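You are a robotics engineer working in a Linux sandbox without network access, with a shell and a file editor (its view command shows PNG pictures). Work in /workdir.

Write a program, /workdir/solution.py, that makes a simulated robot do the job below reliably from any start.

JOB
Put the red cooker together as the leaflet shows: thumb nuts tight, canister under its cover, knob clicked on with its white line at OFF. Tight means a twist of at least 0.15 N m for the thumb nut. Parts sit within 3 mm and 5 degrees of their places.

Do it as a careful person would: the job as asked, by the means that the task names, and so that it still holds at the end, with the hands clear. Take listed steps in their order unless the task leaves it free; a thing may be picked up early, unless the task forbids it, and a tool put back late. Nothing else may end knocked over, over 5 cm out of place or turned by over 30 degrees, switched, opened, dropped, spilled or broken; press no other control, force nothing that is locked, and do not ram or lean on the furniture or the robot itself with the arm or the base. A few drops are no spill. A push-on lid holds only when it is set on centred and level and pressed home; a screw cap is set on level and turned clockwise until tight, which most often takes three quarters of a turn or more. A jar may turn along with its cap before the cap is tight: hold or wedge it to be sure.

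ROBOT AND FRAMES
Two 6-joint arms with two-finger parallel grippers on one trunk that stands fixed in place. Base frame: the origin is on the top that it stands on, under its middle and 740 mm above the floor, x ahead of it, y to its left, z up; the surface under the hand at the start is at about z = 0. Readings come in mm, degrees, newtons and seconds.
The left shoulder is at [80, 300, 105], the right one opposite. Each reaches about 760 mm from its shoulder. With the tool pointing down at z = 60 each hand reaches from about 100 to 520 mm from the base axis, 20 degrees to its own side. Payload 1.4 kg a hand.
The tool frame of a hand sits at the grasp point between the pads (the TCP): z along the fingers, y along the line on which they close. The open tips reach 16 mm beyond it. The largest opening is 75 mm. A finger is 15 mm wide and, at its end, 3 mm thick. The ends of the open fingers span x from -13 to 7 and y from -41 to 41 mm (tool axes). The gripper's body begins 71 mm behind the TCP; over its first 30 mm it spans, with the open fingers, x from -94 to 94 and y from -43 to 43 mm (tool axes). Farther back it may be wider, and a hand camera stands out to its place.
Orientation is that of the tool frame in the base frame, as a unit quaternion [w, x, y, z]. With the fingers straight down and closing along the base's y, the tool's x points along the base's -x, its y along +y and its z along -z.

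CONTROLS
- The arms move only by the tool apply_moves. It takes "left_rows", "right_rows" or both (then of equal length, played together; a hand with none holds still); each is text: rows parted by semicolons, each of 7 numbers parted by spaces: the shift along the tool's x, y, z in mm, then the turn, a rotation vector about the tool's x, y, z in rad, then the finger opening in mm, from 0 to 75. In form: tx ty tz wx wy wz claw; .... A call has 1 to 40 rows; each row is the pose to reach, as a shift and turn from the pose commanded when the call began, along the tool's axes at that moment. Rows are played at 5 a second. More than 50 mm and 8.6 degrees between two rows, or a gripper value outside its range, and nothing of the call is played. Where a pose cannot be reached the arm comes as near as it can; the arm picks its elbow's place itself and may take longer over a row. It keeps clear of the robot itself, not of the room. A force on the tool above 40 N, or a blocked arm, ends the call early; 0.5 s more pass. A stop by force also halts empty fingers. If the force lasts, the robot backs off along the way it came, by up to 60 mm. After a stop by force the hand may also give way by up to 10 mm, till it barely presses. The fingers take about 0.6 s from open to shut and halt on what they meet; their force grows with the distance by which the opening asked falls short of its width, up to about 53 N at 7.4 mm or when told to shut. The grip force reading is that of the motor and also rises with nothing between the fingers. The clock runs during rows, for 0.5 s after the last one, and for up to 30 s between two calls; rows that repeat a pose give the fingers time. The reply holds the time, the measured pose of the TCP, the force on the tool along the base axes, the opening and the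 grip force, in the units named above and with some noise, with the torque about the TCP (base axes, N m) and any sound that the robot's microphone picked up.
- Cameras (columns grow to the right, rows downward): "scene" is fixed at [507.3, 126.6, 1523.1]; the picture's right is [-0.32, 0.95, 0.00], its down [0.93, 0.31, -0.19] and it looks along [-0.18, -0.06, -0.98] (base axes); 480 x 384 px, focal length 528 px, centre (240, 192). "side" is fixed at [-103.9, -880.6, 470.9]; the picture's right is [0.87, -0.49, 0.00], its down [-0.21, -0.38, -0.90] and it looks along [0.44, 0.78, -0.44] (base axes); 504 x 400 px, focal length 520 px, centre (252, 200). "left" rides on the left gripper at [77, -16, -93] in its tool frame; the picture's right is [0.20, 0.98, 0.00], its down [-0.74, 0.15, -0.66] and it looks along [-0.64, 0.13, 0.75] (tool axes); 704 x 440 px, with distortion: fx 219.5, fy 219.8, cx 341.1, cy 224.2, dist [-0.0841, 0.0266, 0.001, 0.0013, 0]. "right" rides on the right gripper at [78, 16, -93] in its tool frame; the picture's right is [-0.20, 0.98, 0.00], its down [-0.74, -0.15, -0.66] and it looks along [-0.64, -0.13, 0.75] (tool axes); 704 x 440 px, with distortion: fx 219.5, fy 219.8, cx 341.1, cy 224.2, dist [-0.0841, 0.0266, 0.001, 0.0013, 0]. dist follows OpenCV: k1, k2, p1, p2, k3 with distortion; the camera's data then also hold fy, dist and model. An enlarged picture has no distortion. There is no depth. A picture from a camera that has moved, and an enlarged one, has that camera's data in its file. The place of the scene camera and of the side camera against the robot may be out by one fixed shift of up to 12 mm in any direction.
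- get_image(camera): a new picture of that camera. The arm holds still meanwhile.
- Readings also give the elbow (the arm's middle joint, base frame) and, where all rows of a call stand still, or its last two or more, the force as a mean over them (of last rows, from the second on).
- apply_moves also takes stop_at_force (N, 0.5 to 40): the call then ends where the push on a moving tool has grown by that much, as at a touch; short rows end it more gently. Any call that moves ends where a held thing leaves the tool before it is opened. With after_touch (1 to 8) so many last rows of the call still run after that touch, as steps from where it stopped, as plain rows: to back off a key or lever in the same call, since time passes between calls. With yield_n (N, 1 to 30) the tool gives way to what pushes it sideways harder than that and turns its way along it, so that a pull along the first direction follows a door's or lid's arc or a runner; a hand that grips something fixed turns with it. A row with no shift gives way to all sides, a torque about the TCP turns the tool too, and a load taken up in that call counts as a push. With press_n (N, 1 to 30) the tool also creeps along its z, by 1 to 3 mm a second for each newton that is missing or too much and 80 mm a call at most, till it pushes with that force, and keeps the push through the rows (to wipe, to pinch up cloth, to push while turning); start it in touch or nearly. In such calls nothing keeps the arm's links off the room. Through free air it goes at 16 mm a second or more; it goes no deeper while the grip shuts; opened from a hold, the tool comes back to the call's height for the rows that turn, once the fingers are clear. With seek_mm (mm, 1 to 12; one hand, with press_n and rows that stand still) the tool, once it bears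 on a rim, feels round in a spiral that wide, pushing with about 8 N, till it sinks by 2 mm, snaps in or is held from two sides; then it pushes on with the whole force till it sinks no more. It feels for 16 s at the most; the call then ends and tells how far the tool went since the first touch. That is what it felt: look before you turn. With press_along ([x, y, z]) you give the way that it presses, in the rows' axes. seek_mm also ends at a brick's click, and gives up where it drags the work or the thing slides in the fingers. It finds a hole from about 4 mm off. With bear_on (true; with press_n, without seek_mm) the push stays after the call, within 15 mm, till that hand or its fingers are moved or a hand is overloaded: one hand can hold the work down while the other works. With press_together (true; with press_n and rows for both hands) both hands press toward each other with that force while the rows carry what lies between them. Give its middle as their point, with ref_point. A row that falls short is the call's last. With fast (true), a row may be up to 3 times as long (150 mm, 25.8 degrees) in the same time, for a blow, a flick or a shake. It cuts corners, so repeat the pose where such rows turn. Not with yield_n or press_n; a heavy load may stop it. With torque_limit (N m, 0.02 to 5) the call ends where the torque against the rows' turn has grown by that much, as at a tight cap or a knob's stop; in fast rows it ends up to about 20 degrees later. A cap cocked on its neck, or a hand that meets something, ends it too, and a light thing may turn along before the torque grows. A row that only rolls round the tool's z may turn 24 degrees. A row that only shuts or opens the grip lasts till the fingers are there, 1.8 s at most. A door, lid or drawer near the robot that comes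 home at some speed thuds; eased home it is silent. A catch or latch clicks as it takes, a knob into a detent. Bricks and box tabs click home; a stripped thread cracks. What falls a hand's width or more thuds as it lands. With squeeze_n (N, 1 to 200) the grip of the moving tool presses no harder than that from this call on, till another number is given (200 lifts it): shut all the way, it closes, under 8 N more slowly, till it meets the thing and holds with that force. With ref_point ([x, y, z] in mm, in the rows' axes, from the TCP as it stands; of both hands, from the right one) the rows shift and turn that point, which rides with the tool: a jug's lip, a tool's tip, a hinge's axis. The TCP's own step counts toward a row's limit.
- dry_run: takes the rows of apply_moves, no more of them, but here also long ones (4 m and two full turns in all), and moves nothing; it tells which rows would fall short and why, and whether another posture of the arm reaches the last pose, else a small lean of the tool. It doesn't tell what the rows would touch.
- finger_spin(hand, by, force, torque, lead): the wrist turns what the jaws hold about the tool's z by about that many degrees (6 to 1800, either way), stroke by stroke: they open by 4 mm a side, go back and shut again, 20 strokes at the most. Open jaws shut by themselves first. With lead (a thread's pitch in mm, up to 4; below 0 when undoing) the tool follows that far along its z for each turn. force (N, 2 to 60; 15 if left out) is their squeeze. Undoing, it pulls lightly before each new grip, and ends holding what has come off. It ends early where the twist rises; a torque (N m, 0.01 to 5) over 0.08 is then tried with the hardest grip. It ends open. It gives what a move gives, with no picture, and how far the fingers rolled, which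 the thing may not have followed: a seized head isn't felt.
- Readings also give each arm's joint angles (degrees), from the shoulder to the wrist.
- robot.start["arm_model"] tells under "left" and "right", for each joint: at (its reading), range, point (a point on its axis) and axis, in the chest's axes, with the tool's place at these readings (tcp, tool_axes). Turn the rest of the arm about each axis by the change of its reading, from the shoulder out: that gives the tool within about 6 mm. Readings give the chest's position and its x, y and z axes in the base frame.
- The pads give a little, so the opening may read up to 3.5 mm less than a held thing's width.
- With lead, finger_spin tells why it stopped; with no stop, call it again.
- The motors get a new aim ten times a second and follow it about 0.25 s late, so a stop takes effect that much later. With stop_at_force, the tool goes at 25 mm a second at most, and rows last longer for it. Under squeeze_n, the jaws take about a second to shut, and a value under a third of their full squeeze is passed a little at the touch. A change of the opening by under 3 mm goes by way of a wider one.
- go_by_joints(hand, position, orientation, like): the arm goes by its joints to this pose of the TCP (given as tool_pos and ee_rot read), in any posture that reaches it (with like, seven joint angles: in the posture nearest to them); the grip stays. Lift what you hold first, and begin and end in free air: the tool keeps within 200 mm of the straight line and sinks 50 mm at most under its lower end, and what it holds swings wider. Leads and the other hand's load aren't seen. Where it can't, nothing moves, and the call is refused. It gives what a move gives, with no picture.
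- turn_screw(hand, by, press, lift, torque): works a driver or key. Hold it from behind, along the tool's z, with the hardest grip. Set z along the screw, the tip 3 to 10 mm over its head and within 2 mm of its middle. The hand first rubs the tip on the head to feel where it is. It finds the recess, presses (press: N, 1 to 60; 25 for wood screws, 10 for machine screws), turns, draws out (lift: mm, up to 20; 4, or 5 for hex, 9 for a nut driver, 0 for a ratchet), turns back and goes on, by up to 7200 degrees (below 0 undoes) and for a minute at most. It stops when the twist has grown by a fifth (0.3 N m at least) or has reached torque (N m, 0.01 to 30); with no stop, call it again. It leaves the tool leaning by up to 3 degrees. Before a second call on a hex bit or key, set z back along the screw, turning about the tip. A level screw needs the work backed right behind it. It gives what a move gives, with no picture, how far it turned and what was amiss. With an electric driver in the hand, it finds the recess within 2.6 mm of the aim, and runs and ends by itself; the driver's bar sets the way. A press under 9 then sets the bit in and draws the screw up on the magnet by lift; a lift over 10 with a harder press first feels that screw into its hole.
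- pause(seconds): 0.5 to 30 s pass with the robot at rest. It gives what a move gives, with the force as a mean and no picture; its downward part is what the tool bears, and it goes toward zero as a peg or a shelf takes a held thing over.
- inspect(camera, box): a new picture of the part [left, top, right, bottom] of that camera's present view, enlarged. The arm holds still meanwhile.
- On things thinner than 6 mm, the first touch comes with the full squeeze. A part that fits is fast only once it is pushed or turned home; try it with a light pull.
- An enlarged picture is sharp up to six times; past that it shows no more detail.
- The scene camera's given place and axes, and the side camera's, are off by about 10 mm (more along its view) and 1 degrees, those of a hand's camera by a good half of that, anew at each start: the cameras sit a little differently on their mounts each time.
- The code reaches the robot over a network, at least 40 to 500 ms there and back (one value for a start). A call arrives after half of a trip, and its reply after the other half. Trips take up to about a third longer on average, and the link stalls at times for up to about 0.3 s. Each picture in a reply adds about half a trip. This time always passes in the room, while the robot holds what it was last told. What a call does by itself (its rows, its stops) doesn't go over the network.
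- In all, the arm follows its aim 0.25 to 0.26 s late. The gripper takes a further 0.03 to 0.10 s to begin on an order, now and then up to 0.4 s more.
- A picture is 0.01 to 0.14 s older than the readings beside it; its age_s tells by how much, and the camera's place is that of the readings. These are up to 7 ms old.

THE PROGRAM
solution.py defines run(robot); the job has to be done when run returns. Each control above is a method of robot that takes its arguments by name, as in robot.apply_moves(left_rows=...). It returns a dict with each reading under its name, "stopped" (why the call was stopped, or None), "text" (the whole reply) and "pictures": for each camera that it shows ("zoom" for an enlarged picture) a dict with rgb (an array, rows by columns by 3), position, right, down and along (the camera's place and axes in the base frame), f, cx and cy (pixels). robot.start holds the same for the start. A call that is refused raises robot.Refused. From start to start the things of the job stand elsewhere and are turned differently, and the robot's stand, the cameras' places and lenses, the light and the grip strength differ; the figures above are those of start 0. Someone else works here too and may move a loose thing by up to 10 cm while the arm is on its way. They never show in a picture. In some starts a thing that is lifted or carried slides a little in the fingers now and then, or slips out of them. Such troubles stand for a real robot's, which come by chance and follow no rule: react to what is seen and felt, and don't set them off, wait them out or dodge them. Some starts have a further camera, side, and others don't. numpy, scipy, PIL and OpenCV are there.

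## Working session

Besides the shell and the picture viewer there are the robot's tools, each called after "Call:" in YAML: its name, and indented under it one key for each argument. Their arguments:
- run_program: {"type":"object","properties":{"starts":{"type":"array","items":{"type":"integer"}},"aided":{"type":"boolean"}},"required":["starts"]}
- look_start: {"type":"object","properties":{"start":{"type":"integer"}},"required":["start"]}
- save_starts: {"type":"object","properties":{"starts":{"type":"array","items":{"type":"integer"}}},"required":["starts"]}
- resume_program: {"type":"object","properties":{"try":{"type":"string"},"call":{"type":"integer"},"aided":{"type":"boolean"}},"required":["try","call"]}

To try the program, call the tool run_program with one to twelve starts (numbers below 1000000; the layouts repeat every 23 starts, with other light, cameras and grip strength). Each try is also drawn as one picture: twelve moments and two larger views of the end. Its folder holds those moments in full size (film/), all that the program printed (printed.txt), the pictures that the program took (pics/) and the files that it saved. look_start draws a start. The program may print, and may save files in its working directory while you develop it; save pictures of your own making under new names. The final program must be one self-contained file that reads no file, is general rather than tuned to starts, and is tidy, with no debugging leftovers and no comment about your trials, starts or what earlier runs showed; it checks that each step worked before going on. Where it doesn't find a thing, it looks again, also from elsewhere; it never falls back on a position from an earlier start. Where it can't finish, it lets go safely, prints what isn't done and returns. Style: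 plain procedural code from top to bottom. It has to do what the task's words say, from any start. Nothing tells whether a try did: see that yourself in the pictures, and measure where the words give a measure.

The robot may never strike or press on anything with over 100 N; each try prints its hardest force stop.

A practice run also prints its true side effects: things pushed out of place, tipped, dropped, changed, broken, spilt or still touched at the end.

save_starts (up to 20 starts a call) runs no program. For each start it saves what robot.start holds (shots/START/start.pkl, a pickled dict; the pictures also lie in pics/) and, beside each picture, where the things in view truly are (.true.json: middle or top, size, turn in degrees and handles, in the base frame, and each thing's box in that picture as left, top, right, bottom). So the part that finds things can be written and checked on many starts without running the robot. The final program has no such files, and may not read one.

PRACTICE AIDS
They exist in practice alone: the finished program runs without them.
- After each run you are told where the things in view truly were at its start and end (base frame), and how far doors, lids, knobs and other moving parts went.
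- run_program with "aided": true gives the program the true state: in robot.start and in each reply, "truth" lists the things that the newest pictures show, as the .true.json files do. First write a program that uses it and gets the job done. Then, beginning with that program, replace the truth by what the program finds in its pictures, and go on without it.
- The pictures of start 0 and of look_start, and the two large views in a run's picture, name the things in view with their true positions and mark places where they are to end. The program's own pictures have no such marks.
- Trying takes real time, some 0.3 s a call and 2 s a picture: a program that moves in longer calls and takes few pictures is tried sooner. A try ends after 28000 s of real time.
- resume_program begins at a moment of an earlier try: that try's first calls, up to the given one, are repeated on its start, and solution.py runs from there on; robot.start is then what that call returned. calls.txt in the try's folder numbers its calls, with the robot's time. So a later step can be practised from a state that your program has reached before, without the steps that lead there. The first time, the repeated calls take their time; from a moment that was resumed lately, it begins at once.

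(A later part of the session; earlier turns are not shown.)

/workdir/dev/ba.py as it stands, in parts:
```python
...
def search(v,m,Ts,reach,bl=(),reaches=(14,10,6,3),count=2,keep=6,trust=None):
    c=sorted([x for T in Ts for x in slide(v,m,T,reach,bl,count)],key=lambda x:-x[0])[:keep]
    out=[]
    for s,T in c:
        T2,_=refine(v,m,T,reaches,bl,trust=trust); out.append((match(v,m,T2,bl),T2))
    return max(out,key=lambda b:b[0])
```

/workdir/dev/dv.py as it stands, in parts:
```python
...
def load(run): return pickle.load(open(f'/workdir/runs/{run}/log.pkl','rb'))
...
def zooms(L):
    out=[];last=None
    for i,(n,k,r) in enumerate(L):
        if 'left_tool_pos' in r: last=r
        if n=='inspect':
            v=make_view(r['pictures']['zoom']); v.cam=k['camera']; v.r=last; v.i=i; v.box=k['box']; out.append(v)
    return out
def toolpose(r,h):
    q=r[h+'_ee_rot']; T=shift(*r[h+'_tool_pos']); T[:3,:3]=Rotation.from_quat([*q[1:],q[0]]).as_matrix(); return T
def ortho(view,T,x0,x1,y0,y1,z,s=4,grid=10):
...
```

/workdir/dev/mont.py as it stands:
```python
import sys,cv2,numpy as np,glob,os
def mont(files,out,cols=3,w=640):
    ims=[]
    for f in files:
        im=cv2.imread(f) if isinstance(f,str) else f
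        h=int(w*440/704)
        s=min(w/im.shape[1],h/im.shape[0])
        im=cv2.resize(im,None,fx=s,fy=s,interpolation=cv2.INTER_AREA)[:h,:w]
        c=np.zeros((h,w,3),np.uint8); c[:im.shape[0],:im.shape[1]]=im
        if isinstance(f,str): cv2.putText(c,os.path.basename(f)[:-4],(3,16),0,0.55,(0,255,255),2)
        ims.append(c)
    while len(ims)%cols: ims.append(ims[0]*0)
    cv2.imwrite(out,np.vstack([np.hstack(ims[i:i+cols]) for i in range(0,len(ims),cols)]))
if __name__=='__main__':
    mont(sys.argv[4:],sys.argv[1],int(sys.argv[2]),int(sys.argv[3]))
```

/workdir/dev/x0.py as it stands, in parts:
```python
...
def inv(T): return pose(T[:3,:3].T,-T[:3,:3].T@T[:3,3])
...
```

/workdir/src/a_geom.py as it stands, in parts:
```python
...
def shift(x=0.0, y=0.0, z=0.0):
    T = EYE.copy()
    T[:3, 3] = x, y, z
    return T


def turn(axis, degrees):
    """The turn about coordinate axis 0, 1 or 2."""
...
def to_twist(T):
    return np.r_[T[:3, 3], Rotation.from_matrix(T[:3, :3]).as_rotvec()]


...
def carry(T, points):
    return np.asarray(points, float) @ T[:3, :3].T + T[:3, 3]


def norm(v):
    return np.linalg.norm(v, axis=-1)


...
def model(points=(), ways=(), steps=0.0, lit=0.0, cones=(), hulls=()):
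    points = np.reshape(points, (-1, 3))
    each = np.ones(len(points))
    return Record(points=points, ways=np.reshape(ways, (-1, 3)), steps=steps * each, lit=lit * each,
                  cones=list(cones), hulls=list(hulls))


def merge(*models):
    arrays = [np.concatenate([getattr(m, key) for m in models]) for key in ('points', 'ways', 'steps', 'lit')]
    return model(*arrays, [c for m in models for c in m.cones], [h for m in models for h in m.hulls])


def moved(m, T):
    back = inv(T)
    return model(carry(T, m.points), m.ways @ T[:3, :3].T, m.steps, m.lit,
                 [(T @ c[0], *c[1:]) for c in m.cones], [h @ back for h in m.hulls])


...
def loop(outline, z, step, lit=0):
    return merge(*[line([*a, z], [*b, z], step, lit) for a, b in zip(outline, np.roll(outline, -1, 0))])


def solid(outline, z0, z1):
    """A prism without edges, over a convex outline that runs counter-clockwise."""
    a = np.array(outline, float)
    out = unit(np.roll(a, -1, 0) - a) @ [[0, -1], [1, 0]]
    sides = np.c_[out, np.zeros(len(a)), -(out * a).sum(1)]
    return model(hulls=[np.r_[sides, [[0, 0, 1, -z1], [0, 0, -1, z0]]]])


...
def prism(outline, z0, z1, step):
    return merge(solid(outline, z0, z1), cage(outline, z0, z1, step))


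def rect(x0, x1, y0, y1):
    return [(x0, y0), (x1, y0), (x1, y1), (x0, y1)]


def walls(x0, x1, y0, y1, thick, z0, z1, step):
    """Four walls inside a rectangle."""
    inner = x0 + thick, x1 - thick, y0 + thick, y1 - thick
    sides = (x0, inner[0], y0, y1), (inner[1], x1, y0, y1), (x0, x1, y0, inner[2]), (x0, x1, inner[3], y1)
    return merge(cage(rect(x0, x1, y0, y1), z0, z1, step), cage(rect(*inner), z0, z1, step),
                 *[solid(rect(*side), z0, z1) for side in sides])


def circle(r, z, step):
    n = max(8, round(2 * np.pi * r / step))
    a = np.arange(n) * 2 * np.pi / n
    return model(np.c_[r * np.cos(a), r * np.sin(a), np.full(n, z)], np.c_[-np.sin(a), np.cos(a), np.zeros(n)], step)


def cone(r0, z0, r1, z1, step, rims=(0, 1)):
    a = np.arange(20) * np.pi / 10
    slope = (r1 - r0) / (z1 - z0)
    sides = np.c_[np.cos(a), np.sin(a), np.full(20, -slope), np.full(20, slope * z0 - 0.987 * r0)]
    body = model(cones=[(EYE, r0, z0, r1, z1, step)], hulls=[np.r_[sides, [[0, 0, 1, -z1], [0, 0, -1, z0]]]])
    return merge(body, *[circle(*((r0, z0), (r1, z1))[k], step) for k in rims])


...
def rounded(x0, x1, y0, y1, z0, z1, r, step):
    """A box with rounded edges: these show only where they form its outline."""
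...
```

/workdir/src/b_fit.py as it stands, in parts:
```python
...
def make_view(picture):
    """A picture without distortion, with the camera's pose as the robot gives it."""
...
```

View /workdir/tmp/a.png

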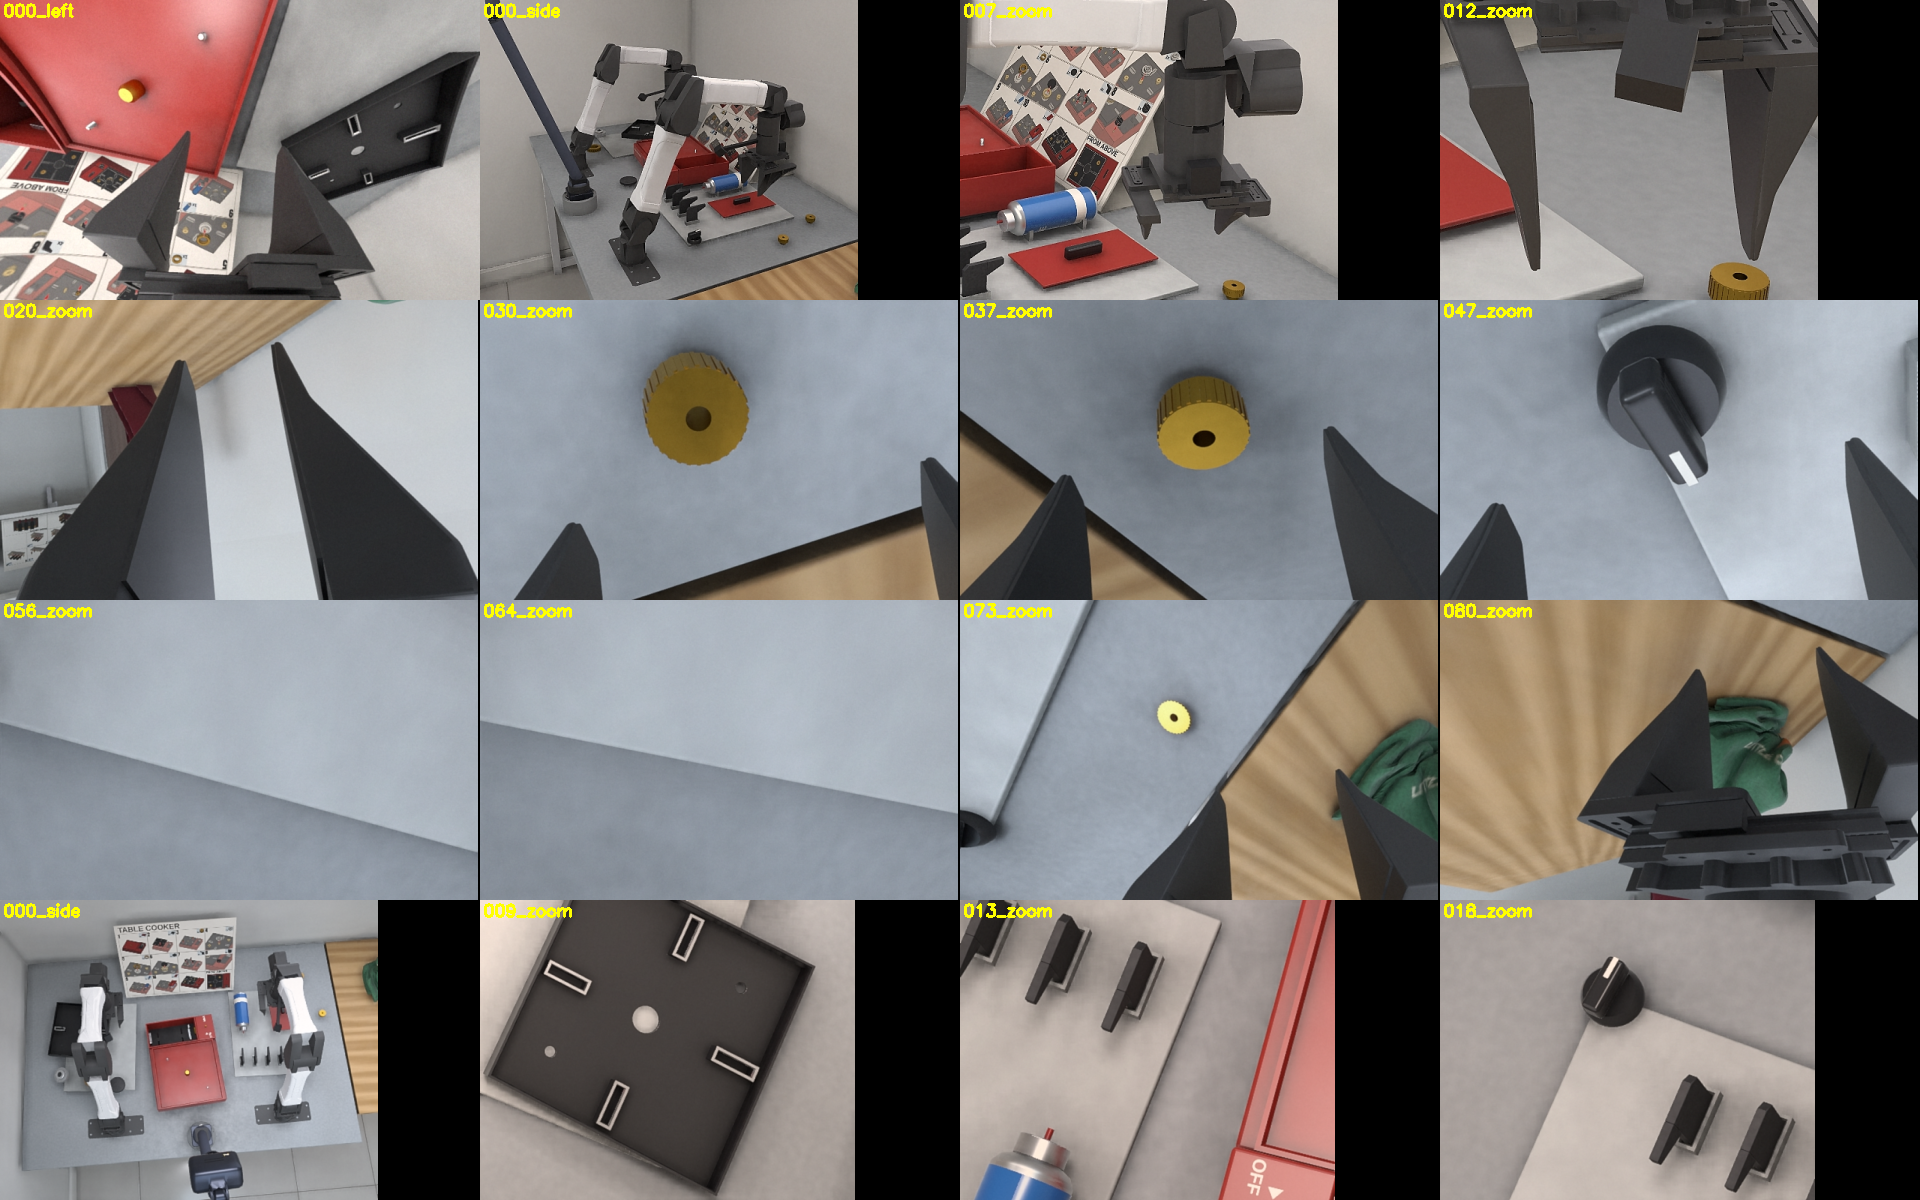

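```bash
cd /workdir/dev && rm -f obs1.pkl obs2.pkl fing.pkl && python3 -c "
from dv import *
import json,collections,re
par,_=pickle.load(open('obs3.pkl','rb')); print({k:round(float(v),2) for k,v in par.items()})
print({k:round(float(v),2) for k,v in pickle.load(open('fpar.pkl','rb')).items()})
L=load('010_start0'); Z=zooms(L)
for v in Z[:4]:
    print(v.box,v.f,v.centre,to_twist(inv(toolpose(v.r,'left'))@v.T)*[1,1,1,57.3,57.3,57.3])
print({k:v for k,v in L[0][2]['pictures']['left'].items() if k!='rgb'})
print({k:v for k,v in L[0][2]['pictures']['scene'].items() if k!='rgb'})
print({k:v for k,v in L[3][2].items() if k not in('pictures','truth')})
for t,c in collections.Counter(re.sub(r'[\d.]+','#',r['text'])[:330] for n,k,r in L if n=='dry_run').most_common(4): print(c,t)
print([r for n,k,r in L if n=='dry_run' and 'body' in r['text']][0])
for s in range(23):
    for f in glob.glob(f'../shots/{s}/pics/*.true.json'):
        d=json.load(open(f)); d=d if isinstance(d,list) else d.get('things',d)
        t=[t for t in d if 'leaf' in t['name']]
        if t: print(s,t[0]['centre'],t[0]['yaw'],end='; '); break
print(set(t['name'] for f in glob.glob('../shots/*/pics/*.true.json') for t in (lambda d:d if isinstance(d,list) else d.get('things',d))(json.load(open(f)))))
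L=load('008_start4'); Z=zooms(L)
for v in Z[10:13]:
    print(v.cam,v.box,v.f,v.centre,to_twist(inv(toolpose(v.r,v.cam))@v.T)*[1,1,1,57.3,57.3,57.3])
"; rm obs3.pkl; python3 mont.py ../tmp/a.png 3 640 ../runs/008_start4/pics/00[3478]_zoom.png ../runs/008_start4/pics/01[12]_zoom.png; df -h /workdir | tail -1
```

```text
{'x0': -110.71, 'x1': 112.0, 'y': 122.58, 'zd': 60.0, 'ro': 111.1, 'rt': 3.12, 'zr': 65.37, 'bx': 158.68, 'bw': 46.67, 'cw': 46.85, 'by0': -60.1, 'by1': 121.64, 'bt': 3.38, 'zf': 8.42, 'zt': 69.22, 'cy0': -123.07, 'zc': 70.41, 'pr': 8.94, 'pz': 79.26, 'pc': 2.47, 'ph': 4.36, 'sr': 2.99, 'sz': 69.94, 'sc': 1.03, 'sh': 3.77, 'sx': 62.0, 'sy': 62.0, 'kr': 2.97, 'kz': 80.08, 'kc': 1.16, 'kh': 2.83, 'kx': 0.28, 'ky': -93.01, 't0': -29.77, 't1': -22.67, 'tw': 5.14, 'r': 5.18, 'ew': 19.81, 'ey': 109.89, 'ez': 35.59, 'gw': 17.72, 'gy0': -35.98, 'gy1': -31.14, 'gz': 20.73, 'hw': 27.59, 'hz': 40.69}
{'xa': 3.41, 'y0': 0.0, 'y1': 0.0, 'za': 15.44, 'xd': 8.81, 'xb': -7.82, 'zb': 15.3, 'xc': -39.55, 'xt': 3.81, 'yt': 2.95, 'xk': 4.1, 'yk': 7.7, 'zk': -11.8, 'xe': 4.36, 'ye': 19.36, 'zt': 16.0}
[223, 161, 458, 308] 636.5 [354.2 189.3] [ 75.62 -16.28 -91.68 -34.86 -28.54  74.53]
[200, 77, 481, 253] 518.2 [354.4 370. ] [ 77.61 -16.67 -93.06 -34.27 -27.89  74.6 ]
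[80, 2, 601, 327] 276.9 [354.1 300.8] [ 77.49 -16.53 -93.14 -34.24 -27.78  74.58]
[200, 77, 481, 253] 518.2 [354.4 370. ] [ 77.63 -15.7  -93.17 -34.16 -27.95  74.91]
{'position': array([321.3, 280.3, 222.8]), 'right': array([-0.21,  0.98, -0.01]), 'down': array([0.73, 0.17, 0.66]), 'along': array([ 0.65,  0.13, -0.75]), 'f': 219.5, 'cx': 341.1, 'cy': 224.2, 'fy': 219.8, 'dist': array([-0.08,  0.03,  0.  ,  0.  ,  0.  ]), 'model': 'radial', 'age_s': 0.021}
{'position': array([ 507.3,  126.6, 1523.1]), 'right': array([-0.32,  0.95,  0.  ]), 'down': array([ 0.93,  0.31, -0.19]), 'along': array([-0.18, -0.06, -0.98]), 'f': 527.5, 'cx': 240.0, 'cy': 192.0, 'age_s': 0.038}
{'stopped': None, 'text': "time_s: 4.5\nleft_tool_pos: [437.5, 316.6, 69.2]\nleft_ee_rot: [0.001, -0.578, 0.816, -0.003]\nleft_force: [-6.1, -1.5, -1.0]\nleft_moment: [0.0, 0.0, -0.06]\nleft_finger_gap: 75.0\nleft_grasp_force: 0.0\nleft_joint angles: [-8.5, 28.2, 0.0, 82.0, 69.6, 89.7, 62.1]\nleft_elbow: [203.3, 321.0, 338.0]\nright_tool_pos: [399.9, -296.8, 130.6]\nright_ee_rot: [0.004, -0.005, 1.0, 0.005]\nright_force: [0.3, 1.2, -0.4]\nright_moment: [0.01, -0.02, 0.02]\nright_finger_gap: 75.0\nright_grasp_force: 0.1\nright_joint angles: [0.3, 24.9, 0.0, 72.8, 81.9, 89.4, -0.3]\nright_elbow: [191.0, -299.1, 344.0]\nleft joints allow a turn about the tool's z of: [190.0, -50.0]\nchest position: [-0.0, 0.0, 104.9]\nchest axes: [[1.0, 0.0, 0.0], [0.0, 1.0, 0.0], [0.0, 0.0, 1.0]]", 'time_s': 4.5, 'left_tool_pos': [437.5, 316.6, 69.2], 'left_ee_rot': [0.001, -0.578, 0.816, -0.003], 'left_force': [-6.1, -1.5, -1.0], 'left_moment': [0.0, 0.0, -0.06], 'left_finger_gap': 75.0, 'left_grasp_force': 0.0, 'left_joint angles': [-8.5, 28.2, 0.0, 82.0, 69.6, 89.7, 62.1], 'left_elbow': [203.3, 321.0, 338.0], 'right_tool_pos':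 [399.9, -296.8, 130.6], 'right_ee_rot': [0.004, -0.005, 1.0, 0.005], 'right_force': [0.3, 1.2, -0.4], 'right_moment': [0.01, -0.02, 0.02], 'right_finger_gap': 75.0, 'right_grasp_force': 0.1, 'right_joint angles': [0.3, 24.9, 0.0, 72.8, 81.9, 89.4, -0.3], 'right_elbow': [191.0, -299.1, 344.0], "left joints allow a turn about the tool's z of": [190.0, -50.0], 'chest position': [-0.0, 0.0, 104.9], 'chest axes': [[1.0, 0.0, 0.0], [0.0, 1.0, 0.0], [0.0, 0.0, 1.0]], 'qcmd': array([-8.63, 28.33, 82.1 , 69.16, 89.96, 62.97])}
185 every row is in reach
25 left hand would fall short: row # (row #: the arm would meet the robot's body; short by # mm and # degrees; no clear posture reaches the last pose from here)
16 left hand would fall short: row #, # (row #: the arm would meet the robot's body; short by # mm and # degrees; no clear posture reaches the last pose from here)
7 left hand would fall short: row # (row #: the arm would meet the robot's body; short by # mm and # degrees; no clear posture reaches the last pose from here; it does with the tool turned by [#, #, #] degrees about the base axes)
{'stopped': None, 'text': "left hand would fall short: row 6 (row 6: the arm would meet the robot's body; short by 42.0 mm and 1.0 degrees; no clear posture reaches the last pose from here)", 'left hand would fall short': "row 6 (row 6: the arm would meet the robot's body; short by 42.0 mm and 1.0 degrees; no clear posture reaches the last pose from here)", 'truth': [{'name': 'red cooker', 'centre': [385.0, 38.0, 42.0], 'size': [318.0, 246.0, 83.0], 'yaw': -92.0, 'tilt': 0, 'foot_top_z': [0.0, 83.0]}, {'name': 'drip pan', 'centre': [420.0, 350.0, 19.0], 'size': [210.0, 210.0, 22.0], 'yaw': -87.0, 'tilt': 0, 'foot_top_z': [8.0, 30.0]}, {'name': 'burner base', 'centre': [298.0, 531.0, 13.0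], 'size': [56.0, 56.0, 25.0], 'yaw': -132.0, 'tilt': 0, 'foot_top_z': [0.0, 25.0]}, {'name': 'flame ring', 'centre': [177.0, 445.0, 12.0], 'size': [58.0, 58.0, 14.0], 'yaw': 180.0, 'tilt': 10, 'foot_top_z': [0.0, 24.0]}, {'name': 'burner cap', 'centre': [154.0, 210.0, 8.0], 'size': [58.0, 58.0, 16.0], 'yaw': 160.0, 'tilt': 0, 'foot_top_z': [0.0, 16.0]}, {'name': 'pot prong', 'centre': [272.0, -187.0, 34.0], 'size': [56.0, 6.0, 52.0], 'yaw': 180.0, 'tilt': 0, 'foot_top_z': [8.0, 60.0]}, {'name': 'pot prong', 'centre': [272.0, -234.0, 34.0], 'size': [56.0, 6.0, 52.0], 'yaw': 180.0, 'tilt': 0, 'foot_top_z': [8.0, 60.0]}, {'name': 'pot prong', 'centre': [272.0, -281.0, 34.0], 'size': [56.0, 6.0, 52.0], 'yaw': 180.0, 'tilt': 0, 'foot_top_z': [8.0, 60.0]}, {'name': 'pot prong', 'centre': [272.0, -328.0, 34.0], 'size': [56.0, 6.0, 52.0], 'yaw': 180.0, 'tilt': 0, 'foot_top_z': [8.0, 60.0]}, {'name': 'blue gas canister', 'centre': [440.0, -199.0, 37.0], 'size': [50.0, 155.0, 50.0], 'yaw': -90.0, 'tilt': 0, 'foot_top_z': [12.0, 62.0]}, {'name': 'canister cover', 'centre': [440.0, -302.0, 21.0], 'size': [94.0, 182.0, 26.0], 'yaw': -90.0, 'tilt': 0, 'foot_top_z': [8.0, 34.0]}, {'name': 'thumb nut', 'centre': [231.0, -501.0, 9.0], 'size': [26.0, 26.0, 18.0], 'yaw': 105.0, 'tilt': 0, 'foot_top_z': [0.0, 18.0]}, {'name': 'thumb nut', 'centre': [349.0, -496.0, 9.0], 'size': [26.0, 26.0, 18.0], 'yaw': -52.0, 'tilt': 0, 'foot_top_z': [0.0, 18.0]}, {'name': 'control knob', 'centre': [209.0, -395.0, 21.0], 'size': [38.0, 38.0, 26.0], 'yaw': 8.0, 'tilt': 0, 'foot_top_z': [8.0, 34.0]}, {'name': 'slotted draining board', 'centre': [375.0, -287.0, 13.0], 'size': [260.0, 340.0, 26.0], 'yaw': -90.0, 'tilt': 0, 'foot_top_z': [0.0, 26.0]}, {'name': 'grey draining board', 'centre': [368.0, 349.0, 4.0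], 'size': [260.0, 340.0, 8.0], 'yaw': -89.0, 'tilt': 0, 'foot_top_z': [0.0, 8.0]}], 'pictures': {}, 'q': array([102.67, -38.14, 151.28,  56.51,  93.43, -40.67])}
1 [650.0, 233.0, 133.0] -90.0; 7 [643.0, 256.0, 133.0] -90.0; 18 [629.0, 220.0, 133.0] -90.0; {'drip pan', 'burner base', 'burner cap', 'red cooker', 'grey draining board', 'control knob', 'flame ring', 'blue gas canister', 'pot prong', 'slotted draining board', 'canister cover', 'cooker leaflet', 'thumb nut'}
right [244, 83, 420, 193] 829.3 [389.3 559.1] [ 77.63  16.62 -92.36 -29.38 -36.27  96.87]
right [238, 116, 414, 226] 848.2 [414.1 434. ] [ 78.66  16.67 -92.76 -29.43 -36.32  97.08]
right [261, 112, 437, 222] 848.7 [320.1 449.1] [ 78.24  15.81 -93.02 -29.53 -36.32  96.78]
/dev/vda        252G  2.1G   80G   3% /
```

View /workdir/tmp/a.png

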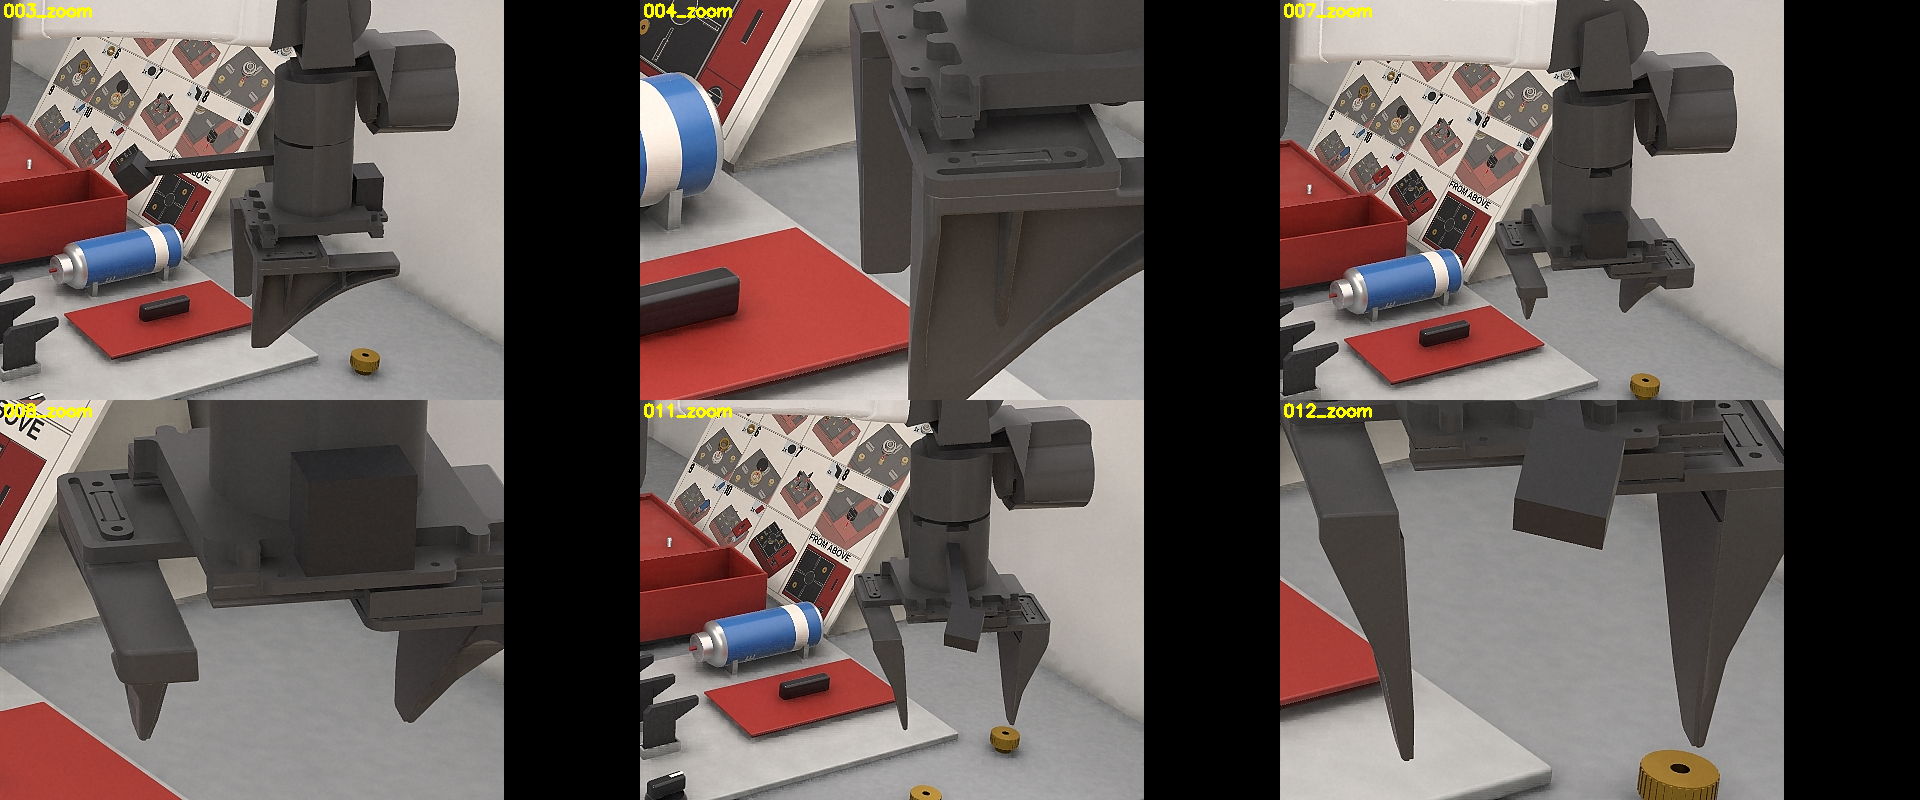

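```bash
cd /workdir && cat > src/c_parts.py <<'EOF'


# ---------------------------------------------------------------- the parts

DECK = 62.6
FLOOR = DECK + 1.6
STUDS = [(62, 62), (-62, -62)]
BAY = shift(158.8, 30.7)
SPINDLE = shift(159, -93)


def peg(r, z0, z1, tip_r, taper):
    return merge(cone(r, z0, r, z1 - taper, 1, (0,)), cone(r, z1 - taper, tip_r, z1, 1, (1,)))


def cooker_shape():
    yoke = [prism(rect(x0, x1, -66.7, -61.8), 11, z, 2)
            for x0, x1, z in ((-27.6, -17.7, 43.4), (-17.7, 17.7, 23.4), (17.7, 27.6, 43.4))]
    bay = merge(walls(-46.7, 46.7, -90.9, 90.9, 3.4, 11, 72, 3), prism(rect(-19.8, 19.8, 79.2, 87.5), 11, 38.3, 2), *yoke)
    valve = merge(rounded(-47.1, 46.6, -30, 32.9, 8.7, 73.1, 5.2, 3), peg(3, 73.1, 82.8, 1.8, 2.8),
                  loop([(-30, -5.1), (-23, 0), (-30, 5.1)], 73.3, 1))
    return merge(rounded(-110.7, 112, -122.6, 122.6, 8.7, DECK, 5.2, 3),
                 walls(-111.1, 111.1, -111.1, 111.1, 3.1, DECK, 68, 3), peg(9, DECK, 82, 6.5, 4.4),
                 *[moved(peg(3, DECK, 72.6, 2, 3.8), shift(*xy)) for xy in STUDS], moved(bay, BAY), moved(valve, SPINDLE))


def pan_shape():
    outer = rect(58.5, 97.6, -6.6, 6.6)
    socket = merge(solid(outer, 1.6, 17.1), loop(outer, 17.1, 1.2, 1), loop(rect(60.8, 95.3, -4.2, 4.2), 17.1, 1.2, -1))
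    return merge(walls(-105, 105, -105, 105, 2, 0, 22, 3), solid(rect(-105, 105, -105, 105), 0, 1.6), circle(11, 1.6, 1.5),
                 *[moved(circle(4, 1.6, 1.2), shift(*xy)) for xy in STUDS],
                 *[moved(socket, turn(2, a)) for a in (0, 90, 180, 270)])


def nut_shape():
    return merge(cone(13, 7.2, 13, 18, 1), cone(7.7, 0, 7.7, 7.2, 1), circle(3.25, 18, 0.7), circle(3.25, 0, 0.7))


def base_shape():
    return merge(cone(22.1, 0, 22.1, 9, 1.5), cone(28, 9, 28, 18, 1.5), cone(18, 18, 18, 23.5, 1.5),
                 cone(18, 23.5, 16.5, 25, 1.5, (1,)), circle(9.5, 25, 1.2), circle(9.5, 0, 1.2))


def ring_shape():
    return merge(cone(29, 0, 29, 14, 1.5), circle(18.55, 14, 1.5), circle(18.55, 0, 1.5))


def cap_shape():
    return merge(cone(17.5, 0, 17.5, 8.5, 1.5), cone(29, 8.5, 29, 16, 1.5))


def prong_shape():
    blade = prism([(-2, 0), (26, 0), (28, 2), (28, 46), (22, 52), (-4, 52), (-4, 2)], -2.9, 2.9, 1.2)
    arm = prism([(-28, 44), (-4, 31), (-4, 52), (-28, 52)], -2.9, 2.9, 1.2)
    m = merge(blade, arm)
    real = (abs(m.points[:, 0] + 4) > 0.1) | (m.points[:, 1] < 31)
    return moved(model(m.points[real], m.ways[real], 1.2, hulls=m.hulls), turn(0, 90))


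def knob_shape():
    return merge(cone(19, 0, 16, 11.2, 1.2), rounded(-17.9, 17.9, -5.8, 5.8, 9.2, 26.2, 2.5, 1),
                 loop(rect(-17, -3, -1.5, 1.5), 26.4, 0.6, 1))


def canister_shape():
    return moved(merge(cone(25, -45.7, 25, 70.4, 2), cone(25, 70.4, 24, 77.5, 2, ()), circle(25, 37.9, 2), circle(25, 54.4, 2),
                       cone(25, -48.5, 25, -45.7, 2, ()), cone(18.2, -58.5, 25, -48.5, 2, ()),
                       cone(15.2, -69.4, 15.2, -58.5, 1.5, (0,)), cone(2, -77.5, 2, -69.4, 1)), turn(0, -90))


def cover_shape():
    return merge(prism(rect(-47, 47, -91, 91), 6, 8.4, 3), solid(rect(-42, 42, -86, 86), 0, 6),
                 rounded(-5.8, 5.8, -27.8, 27.8, 7.4, 26, 3, 1.2))


def kind(name, shape, paint, period, pinch=None, width=0.0, entry=0.0):
    """What is known of a part. Turned about its z by period it looks the same (0: by any angle).

    The pads hold it at the origins of the pinch poses, across their y, where it is so wide.
    Lowered to within entry of its seat, it begins to engage.
    """
    low, high = shape.points.min(0), shape.points.max(0)
    middle = (low + high) / 2
    return Record(name=name, shape=shape, paint=paint, period=period, pinch=pinch, width=width, entry=entry,
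                  middle=middle, radius=norm(shape.points - middle).max(),
                  corners=shape.points[ConvexHull(shape.points).vertices])


def all_round(T, step):
    return [turn(2, a) @ T for a in range(0, 360, step)]


def both_ways(poses):
    return [T @ turn(2, a) for T in poses for a in (0, 180)]


COOKER = kind('cooker', cooker_shape(), 'red', 360)
BOARD = kind('board', prism(rect(-170, 170, -130, 130), 0, 8, 5), 'grey', 180)
PAN = kind('drip pan', pan_shape(), 'black', 180,
           both_ways(all_round(shift(-24, 104, 14), 90) + all_round(shift(24, 104, 14), 90)), 2, 20)
NUT = kind('thumb nut', nut_shape(), 'brass', 0, all_round(shift(z=13), 15), 26, 9)
BASE = kind('burner base', base_shape(), 'grey', 0, all_round(shift(z=13.5), 15), 56, 18)
RING = kind('flame ring', ring_shape(), 'brass', 0, all_round(shift(z=9), 15), 58, 7)
CAP = kind('burner cap', cap_shape(), 'black', 0, all_round(shift(z=14), 15), 58, 9)
PRONG = kind('pot prong', prong_shape(), 'black', 360, both_ways([shift(11, 0, 38)]), 5.8, 16)
KNOB = kind('control knob', knob_shape(), 'black', 360, both_ways([shift(z=20)]), 11.6, 10)
CANISTER = kind('gas canister', canister_shape(), 'blue', 360, both_ways([shift(0, 8, 0) @ turn(2, 90)]), 50, 60)
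COVER = kind('canister cover', cover_shape(), 'red', 180, both_ways([shift(z=18) @ turn(2, 90)]), 11.6, 7)

# The steps of the leaflet: each part with its seats in the cooker's frame.
STEPS = [(PAN, [shift(z=DECK)]),
         (NUT, [shift(*xy, FLOOR) for xy in STUDS]),
         (BASE, [shift(z=FLOOR)]),
         (RING, [shift(z=FLOOR + 18)]),
         (CAP, [shift(z=FLOOR + 23.5)]),
         (PRONG, all_round(shift(66, 0, FLOOR), 90)),
         (KNOB, [SPINDLE @ shift(z=73.5)]),
         (CANISTER, [BAY @ shift(z=37.5)]),
         (COVER, [BAY @ shift(z=66)])]
EOF
cat > src/d_arm.py <<'EOF'


# ---------------------------------------------------------------- the arms' kinematics and bulk

LOWEST = np.array([-148.0, -88, 14, -88, 2, -118])
HIGHEST = np.array([148.0, 118, 175, 88, 178, 118])
DOWN = turn(1, 180)
PAD = shift(-1, 0, 9.5)


def links(side, q):
    """The frames of the shoulder, the elbow, the forearm's end, the wrist and the tool. Side is 1 (left) or -1."""
    shoulder = shift(60, 300 * side, 105) @ turn(2, -side * q[0]) @ shift(20) @ turn(1, q[1])
    elbow = shoulder @ shift(z=264) @ turn(1, q[2])
    forearm = elbow @ shift(-60, 0, 245) @ turn(1, q[3])
    wrist = forearm @ shift(z=73.3) @ turn(0, -side * (q[4] - 90))
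    return shoulder, elbow, forearm, wrist, wrist @ turn(2, -side * q[5]) @ shift(44, 0, 167)


def joints_for(side, T):
    """The joint angles for one tool pose or a stack of them. Beyond reach the elbow's angle leaves its range."""
    x, y, z = np.moveaxis(T[..., :3, 3] - T[..., :3, :3] @ [44, 0, 167] - [60, 300 * side, 105], -1, 0)
    bearing = np.arctan2(y, x)
    cos, sin = np.cos(bearing)[..., None], np.sin(bearing)[..., None]
    out, across = cos * T[..., 0, :3] + sin * T[..., 1, :3], cos * T[..., 1, :3] - sin * T[..., 0, :3]
    pitch = np.arctan2(out[..., 2], T[..., 2, 2]) % (2 * np.pi)
    r, h = np.hypot(x, y) - 20 - 73.3 * np.sin(pitch), z - 73.3 * np.cos(pitch)
    stretch = (r * r + h * h - 264 ** 2 - 252.24 ** 2) / (2 * 264 * 252.24)
    bend = np.arccos(np.clip(stretch, -1, 1))
    lift = np.arctan2(r, h) - np.arctan2(252.24 * np.sin(bend), 264 + 252.24 * np.cos(bend))
    elbow = bend + np.arctan2(60, 245) - np.maximum(stretch - 1, 0)
    return np.degrees(np.stack([-side * bearing, lift, elbow, pitch - lift - elbow,
                                np.pi / 2 + side * np.arcsin(np.clip(across[..., 2], -1, 1)),
                                -side * np.arctan2(across[..., 0], across[..., 1])], -1))


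def beads(a, b, count):
    """Balls (x, y, z, radius) in a row."""
    return np.linspace(a, b, count)


def hand_balls(gap):
    finger = np.r_[beads([4.3, 1.6, 13.5, 2.5], [2, 4, -12, 5], 6), beads([0, 6, -22, 8], [-8, 17, -62, 20], 4),
                   beads([-3.6, 1.6, 13.5, 2.5], [-32, 5, -28, 7], 9), beads([-42, 8, -38, 11], [-101, 11, -54, 14], 5)]
    finger[:, 1] += gap / 2
    body = [[x, y, -76, 24] for x in (-14, -44, -74) for y in (-gap / 2 - 14, 0, gap / 2 + 14)]
    return np.r_[finger, finger * [1, -1, 1, 1], body, beads([-44, 0, -105, 40], [-44, 0, -190, 40], 3),
                 beads([10, 0, -120, 18], [45, 0, -112, 22], 2), [[82, -10, -99, 24], [82, 10, -99, 24]]]


def placed_balls(T, balls):
    return np.c_[carry(T, balls[:, :3]), balls[:, 3]]


def arm_balls(side, q, hand):
    """Balls that cover the foot and the upper arm, the forearm, and the hand."""
    shoulder, elbow, forearm, _, tool = links(side, q)
    return (np.r_[beads([60, 300 * side, 20, 42], [60, 300 * side, 60, 42], 2),
                  placed_balls(shoulder, beads([0, 0, 0, 36], [0, 0, 264, 36], 8))],
            np.r_[placed_balls(elbow, beads([-50, 0, 0, 45], [-60, 0, 245, 40], 6)),
                  placed_balls(forearm, np.array([[-68.0, 0, 66, 48]]))],
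            placed_balls(tool, hand))


def bundle(hulls):
    """Convex hulls packed for clearance."""
    return np.concatenate(hulls), np.cumsum([0] + [len(h) for h in hulls[:-1]])


def clearance(balls, packed):
    planes, firsts = packed
    return (np.maximum.reduceat(planes[:, :3] @ balls[:, :3].T + planes[:, 3:], firsts) - balls[:, 3]).min()


def separation(a, b):
    return (norm(a[:, None, :3] - b[:, :3]) - a[:, 3:] - b[:, 3]).min()
EOF
cd dev && python3 -c "
from dv import *
import re
L=load('010_start0')
print(repr(L[2][2]['pictures']['zoom']['right'].tolist()),L[2][2]['pictures']['zoom']['position'].tolist())
R=[]
for n,k,r in L:
    if n=='dry_run':
        q=r['q']; assert abs(joints_for(1,links(1,q)[-1])-q).max()<.01
        u,f,h=arm_balls(1,q,hand_balls(75))
        D=norm(h[:,None,:3]-u[:,:3])-h[:,3:]-u[:,3]; i,j=np.unravel_index(D.argmin(),D.shape)
        bad=bool(re.search(r'6 \(row',r['text']) and 'body' in r['text']); m=re.search(r'short by ([\d.]+)',r['text'])
        R.append((round(D.min()),'X' if bad else '.' if 'every' in r['text'] else '?',i,j,round((h[:,2]-h[:,3]).min())))
R.sort()
print(' '.join('%d%s(%d,%d)'%r[:4] for r in R if -25<r[0]<25 or (r[0]>=25 and r[1]=='X') or (r[0]<=-25 and r[1]=='.')))
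"
```

```text
[-0.1937, 0.9779, -0.0788] [260.5, 282.7, 250.2]
-28.(63,3) -24X(62,2) -22X(9,2) -22X(58,2) -21?(54,2) -21X(51,2) -20.(63,5) -19.(63,2) -18X(56,2) -17X(62,5) -16X(4,2) -16X(8,2) -16X(62,3) -15X(26,2) -14.(63,5) -13X(27,2) -12.(63,4) -12X(33,2) -12X(50,2) -11X(62,3) -10X(63,4) -8.(63,3) -8?(20,2) -8X(26,2) -7.(62,4) -7X(62,4) -6.(63,3) -6X(4,2) -6X(54,2) -5.(63,3) -3X(24,2) -3X(62,3) -3X(62,5) -2.(63,3) -2X(50,2) -2X(56,2) -2X(62,3) -1?(51,2) -1X(44,2) -1X(56,2) 0X(27,2) 1.(9,2) 1.(62,3) 1.(62,4) 1X(62,3) 2.(63,2) 2X(32,2) 2X(48,2) 3X(9,2) 4X(50,2) 4X(62,2) 5.(9,2) 5X(50,2) 7.(56,2) 8.(63,3) 9.(63,4) 9X(2,2) 10.(7,2) 10.(56,2) 10X(4,2) 10X(50,2) 11.(51,2) 11.(62,2) 11.(62,4) 11.(63,2) 12.(50,2) 12.(54,2) 12.(63,3) 13.(25,2) 14.(63,3) 15.(33,3) 16.(63,5) 17.(54,2) 17.(62,2) 18.(24,2) 19.(51,2) 19.(54,2) 19.(62,2) 21.(4,2) 21.(28,2) 21.(62,2) 21.(63,4) 21.(63,5) 22.(62,2) 22.(62,2) 22.(63,4) 22?(54,2) 23.(62,5) 23?(56,2)
```

```bash
cd /workdir/dev && cat e5.py && cat > g1.py <<'EOF'
from dv import *
ims=[]
for s in (9,0,16,21,18,5,12,3):
    st=pickle.load(open(f'../shots/{s}/start.pkl','rb'))
    v=make_view(st['pictures']['scene'])
    ims.append(ortho(v,inv(v.T),-250,950,-850,1150,0,s=.4,grid=100))
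cv2.imwrite('../tmp/a.png',np.vstack([np.hstack(ims[:4]),np.hstack(ims[4:])]))
EOF
python3 g1.py
```

```text
def run(robot):
    begin(robot); h='left'
    try:
        q=np.array([30,25,72,68,90,10.]); T=fk(h,q); x=Rot.from_matrix(T[:3,:3]).as_quat()
        r=call('go_by_joints',hand=h,position=T[:3,3].tolist(),orientation=[x[3],*x[:3]]); CMD[h]=q; r['qcmd']=q; print(r['text'][:100], r['stopped'])
        for j in (0,1,2,3,4):
            d=np.eye(6)[j]*(0.04 if j<3 else 0.1)
            for k in [1]*16+[-1]*20: play(h,[CMD[h]+d*k])['tag']=j
        for k in [1]*20+[-1]*20:
            q,e=ik(h,pose(p=[0,0,-k])@fk(h,CMD[h]),CMD[h]); play(h,[q])['tag']=9
        for k in range(6): call('pause',seconds=1)['tag']=10
    finally:
        end()
```

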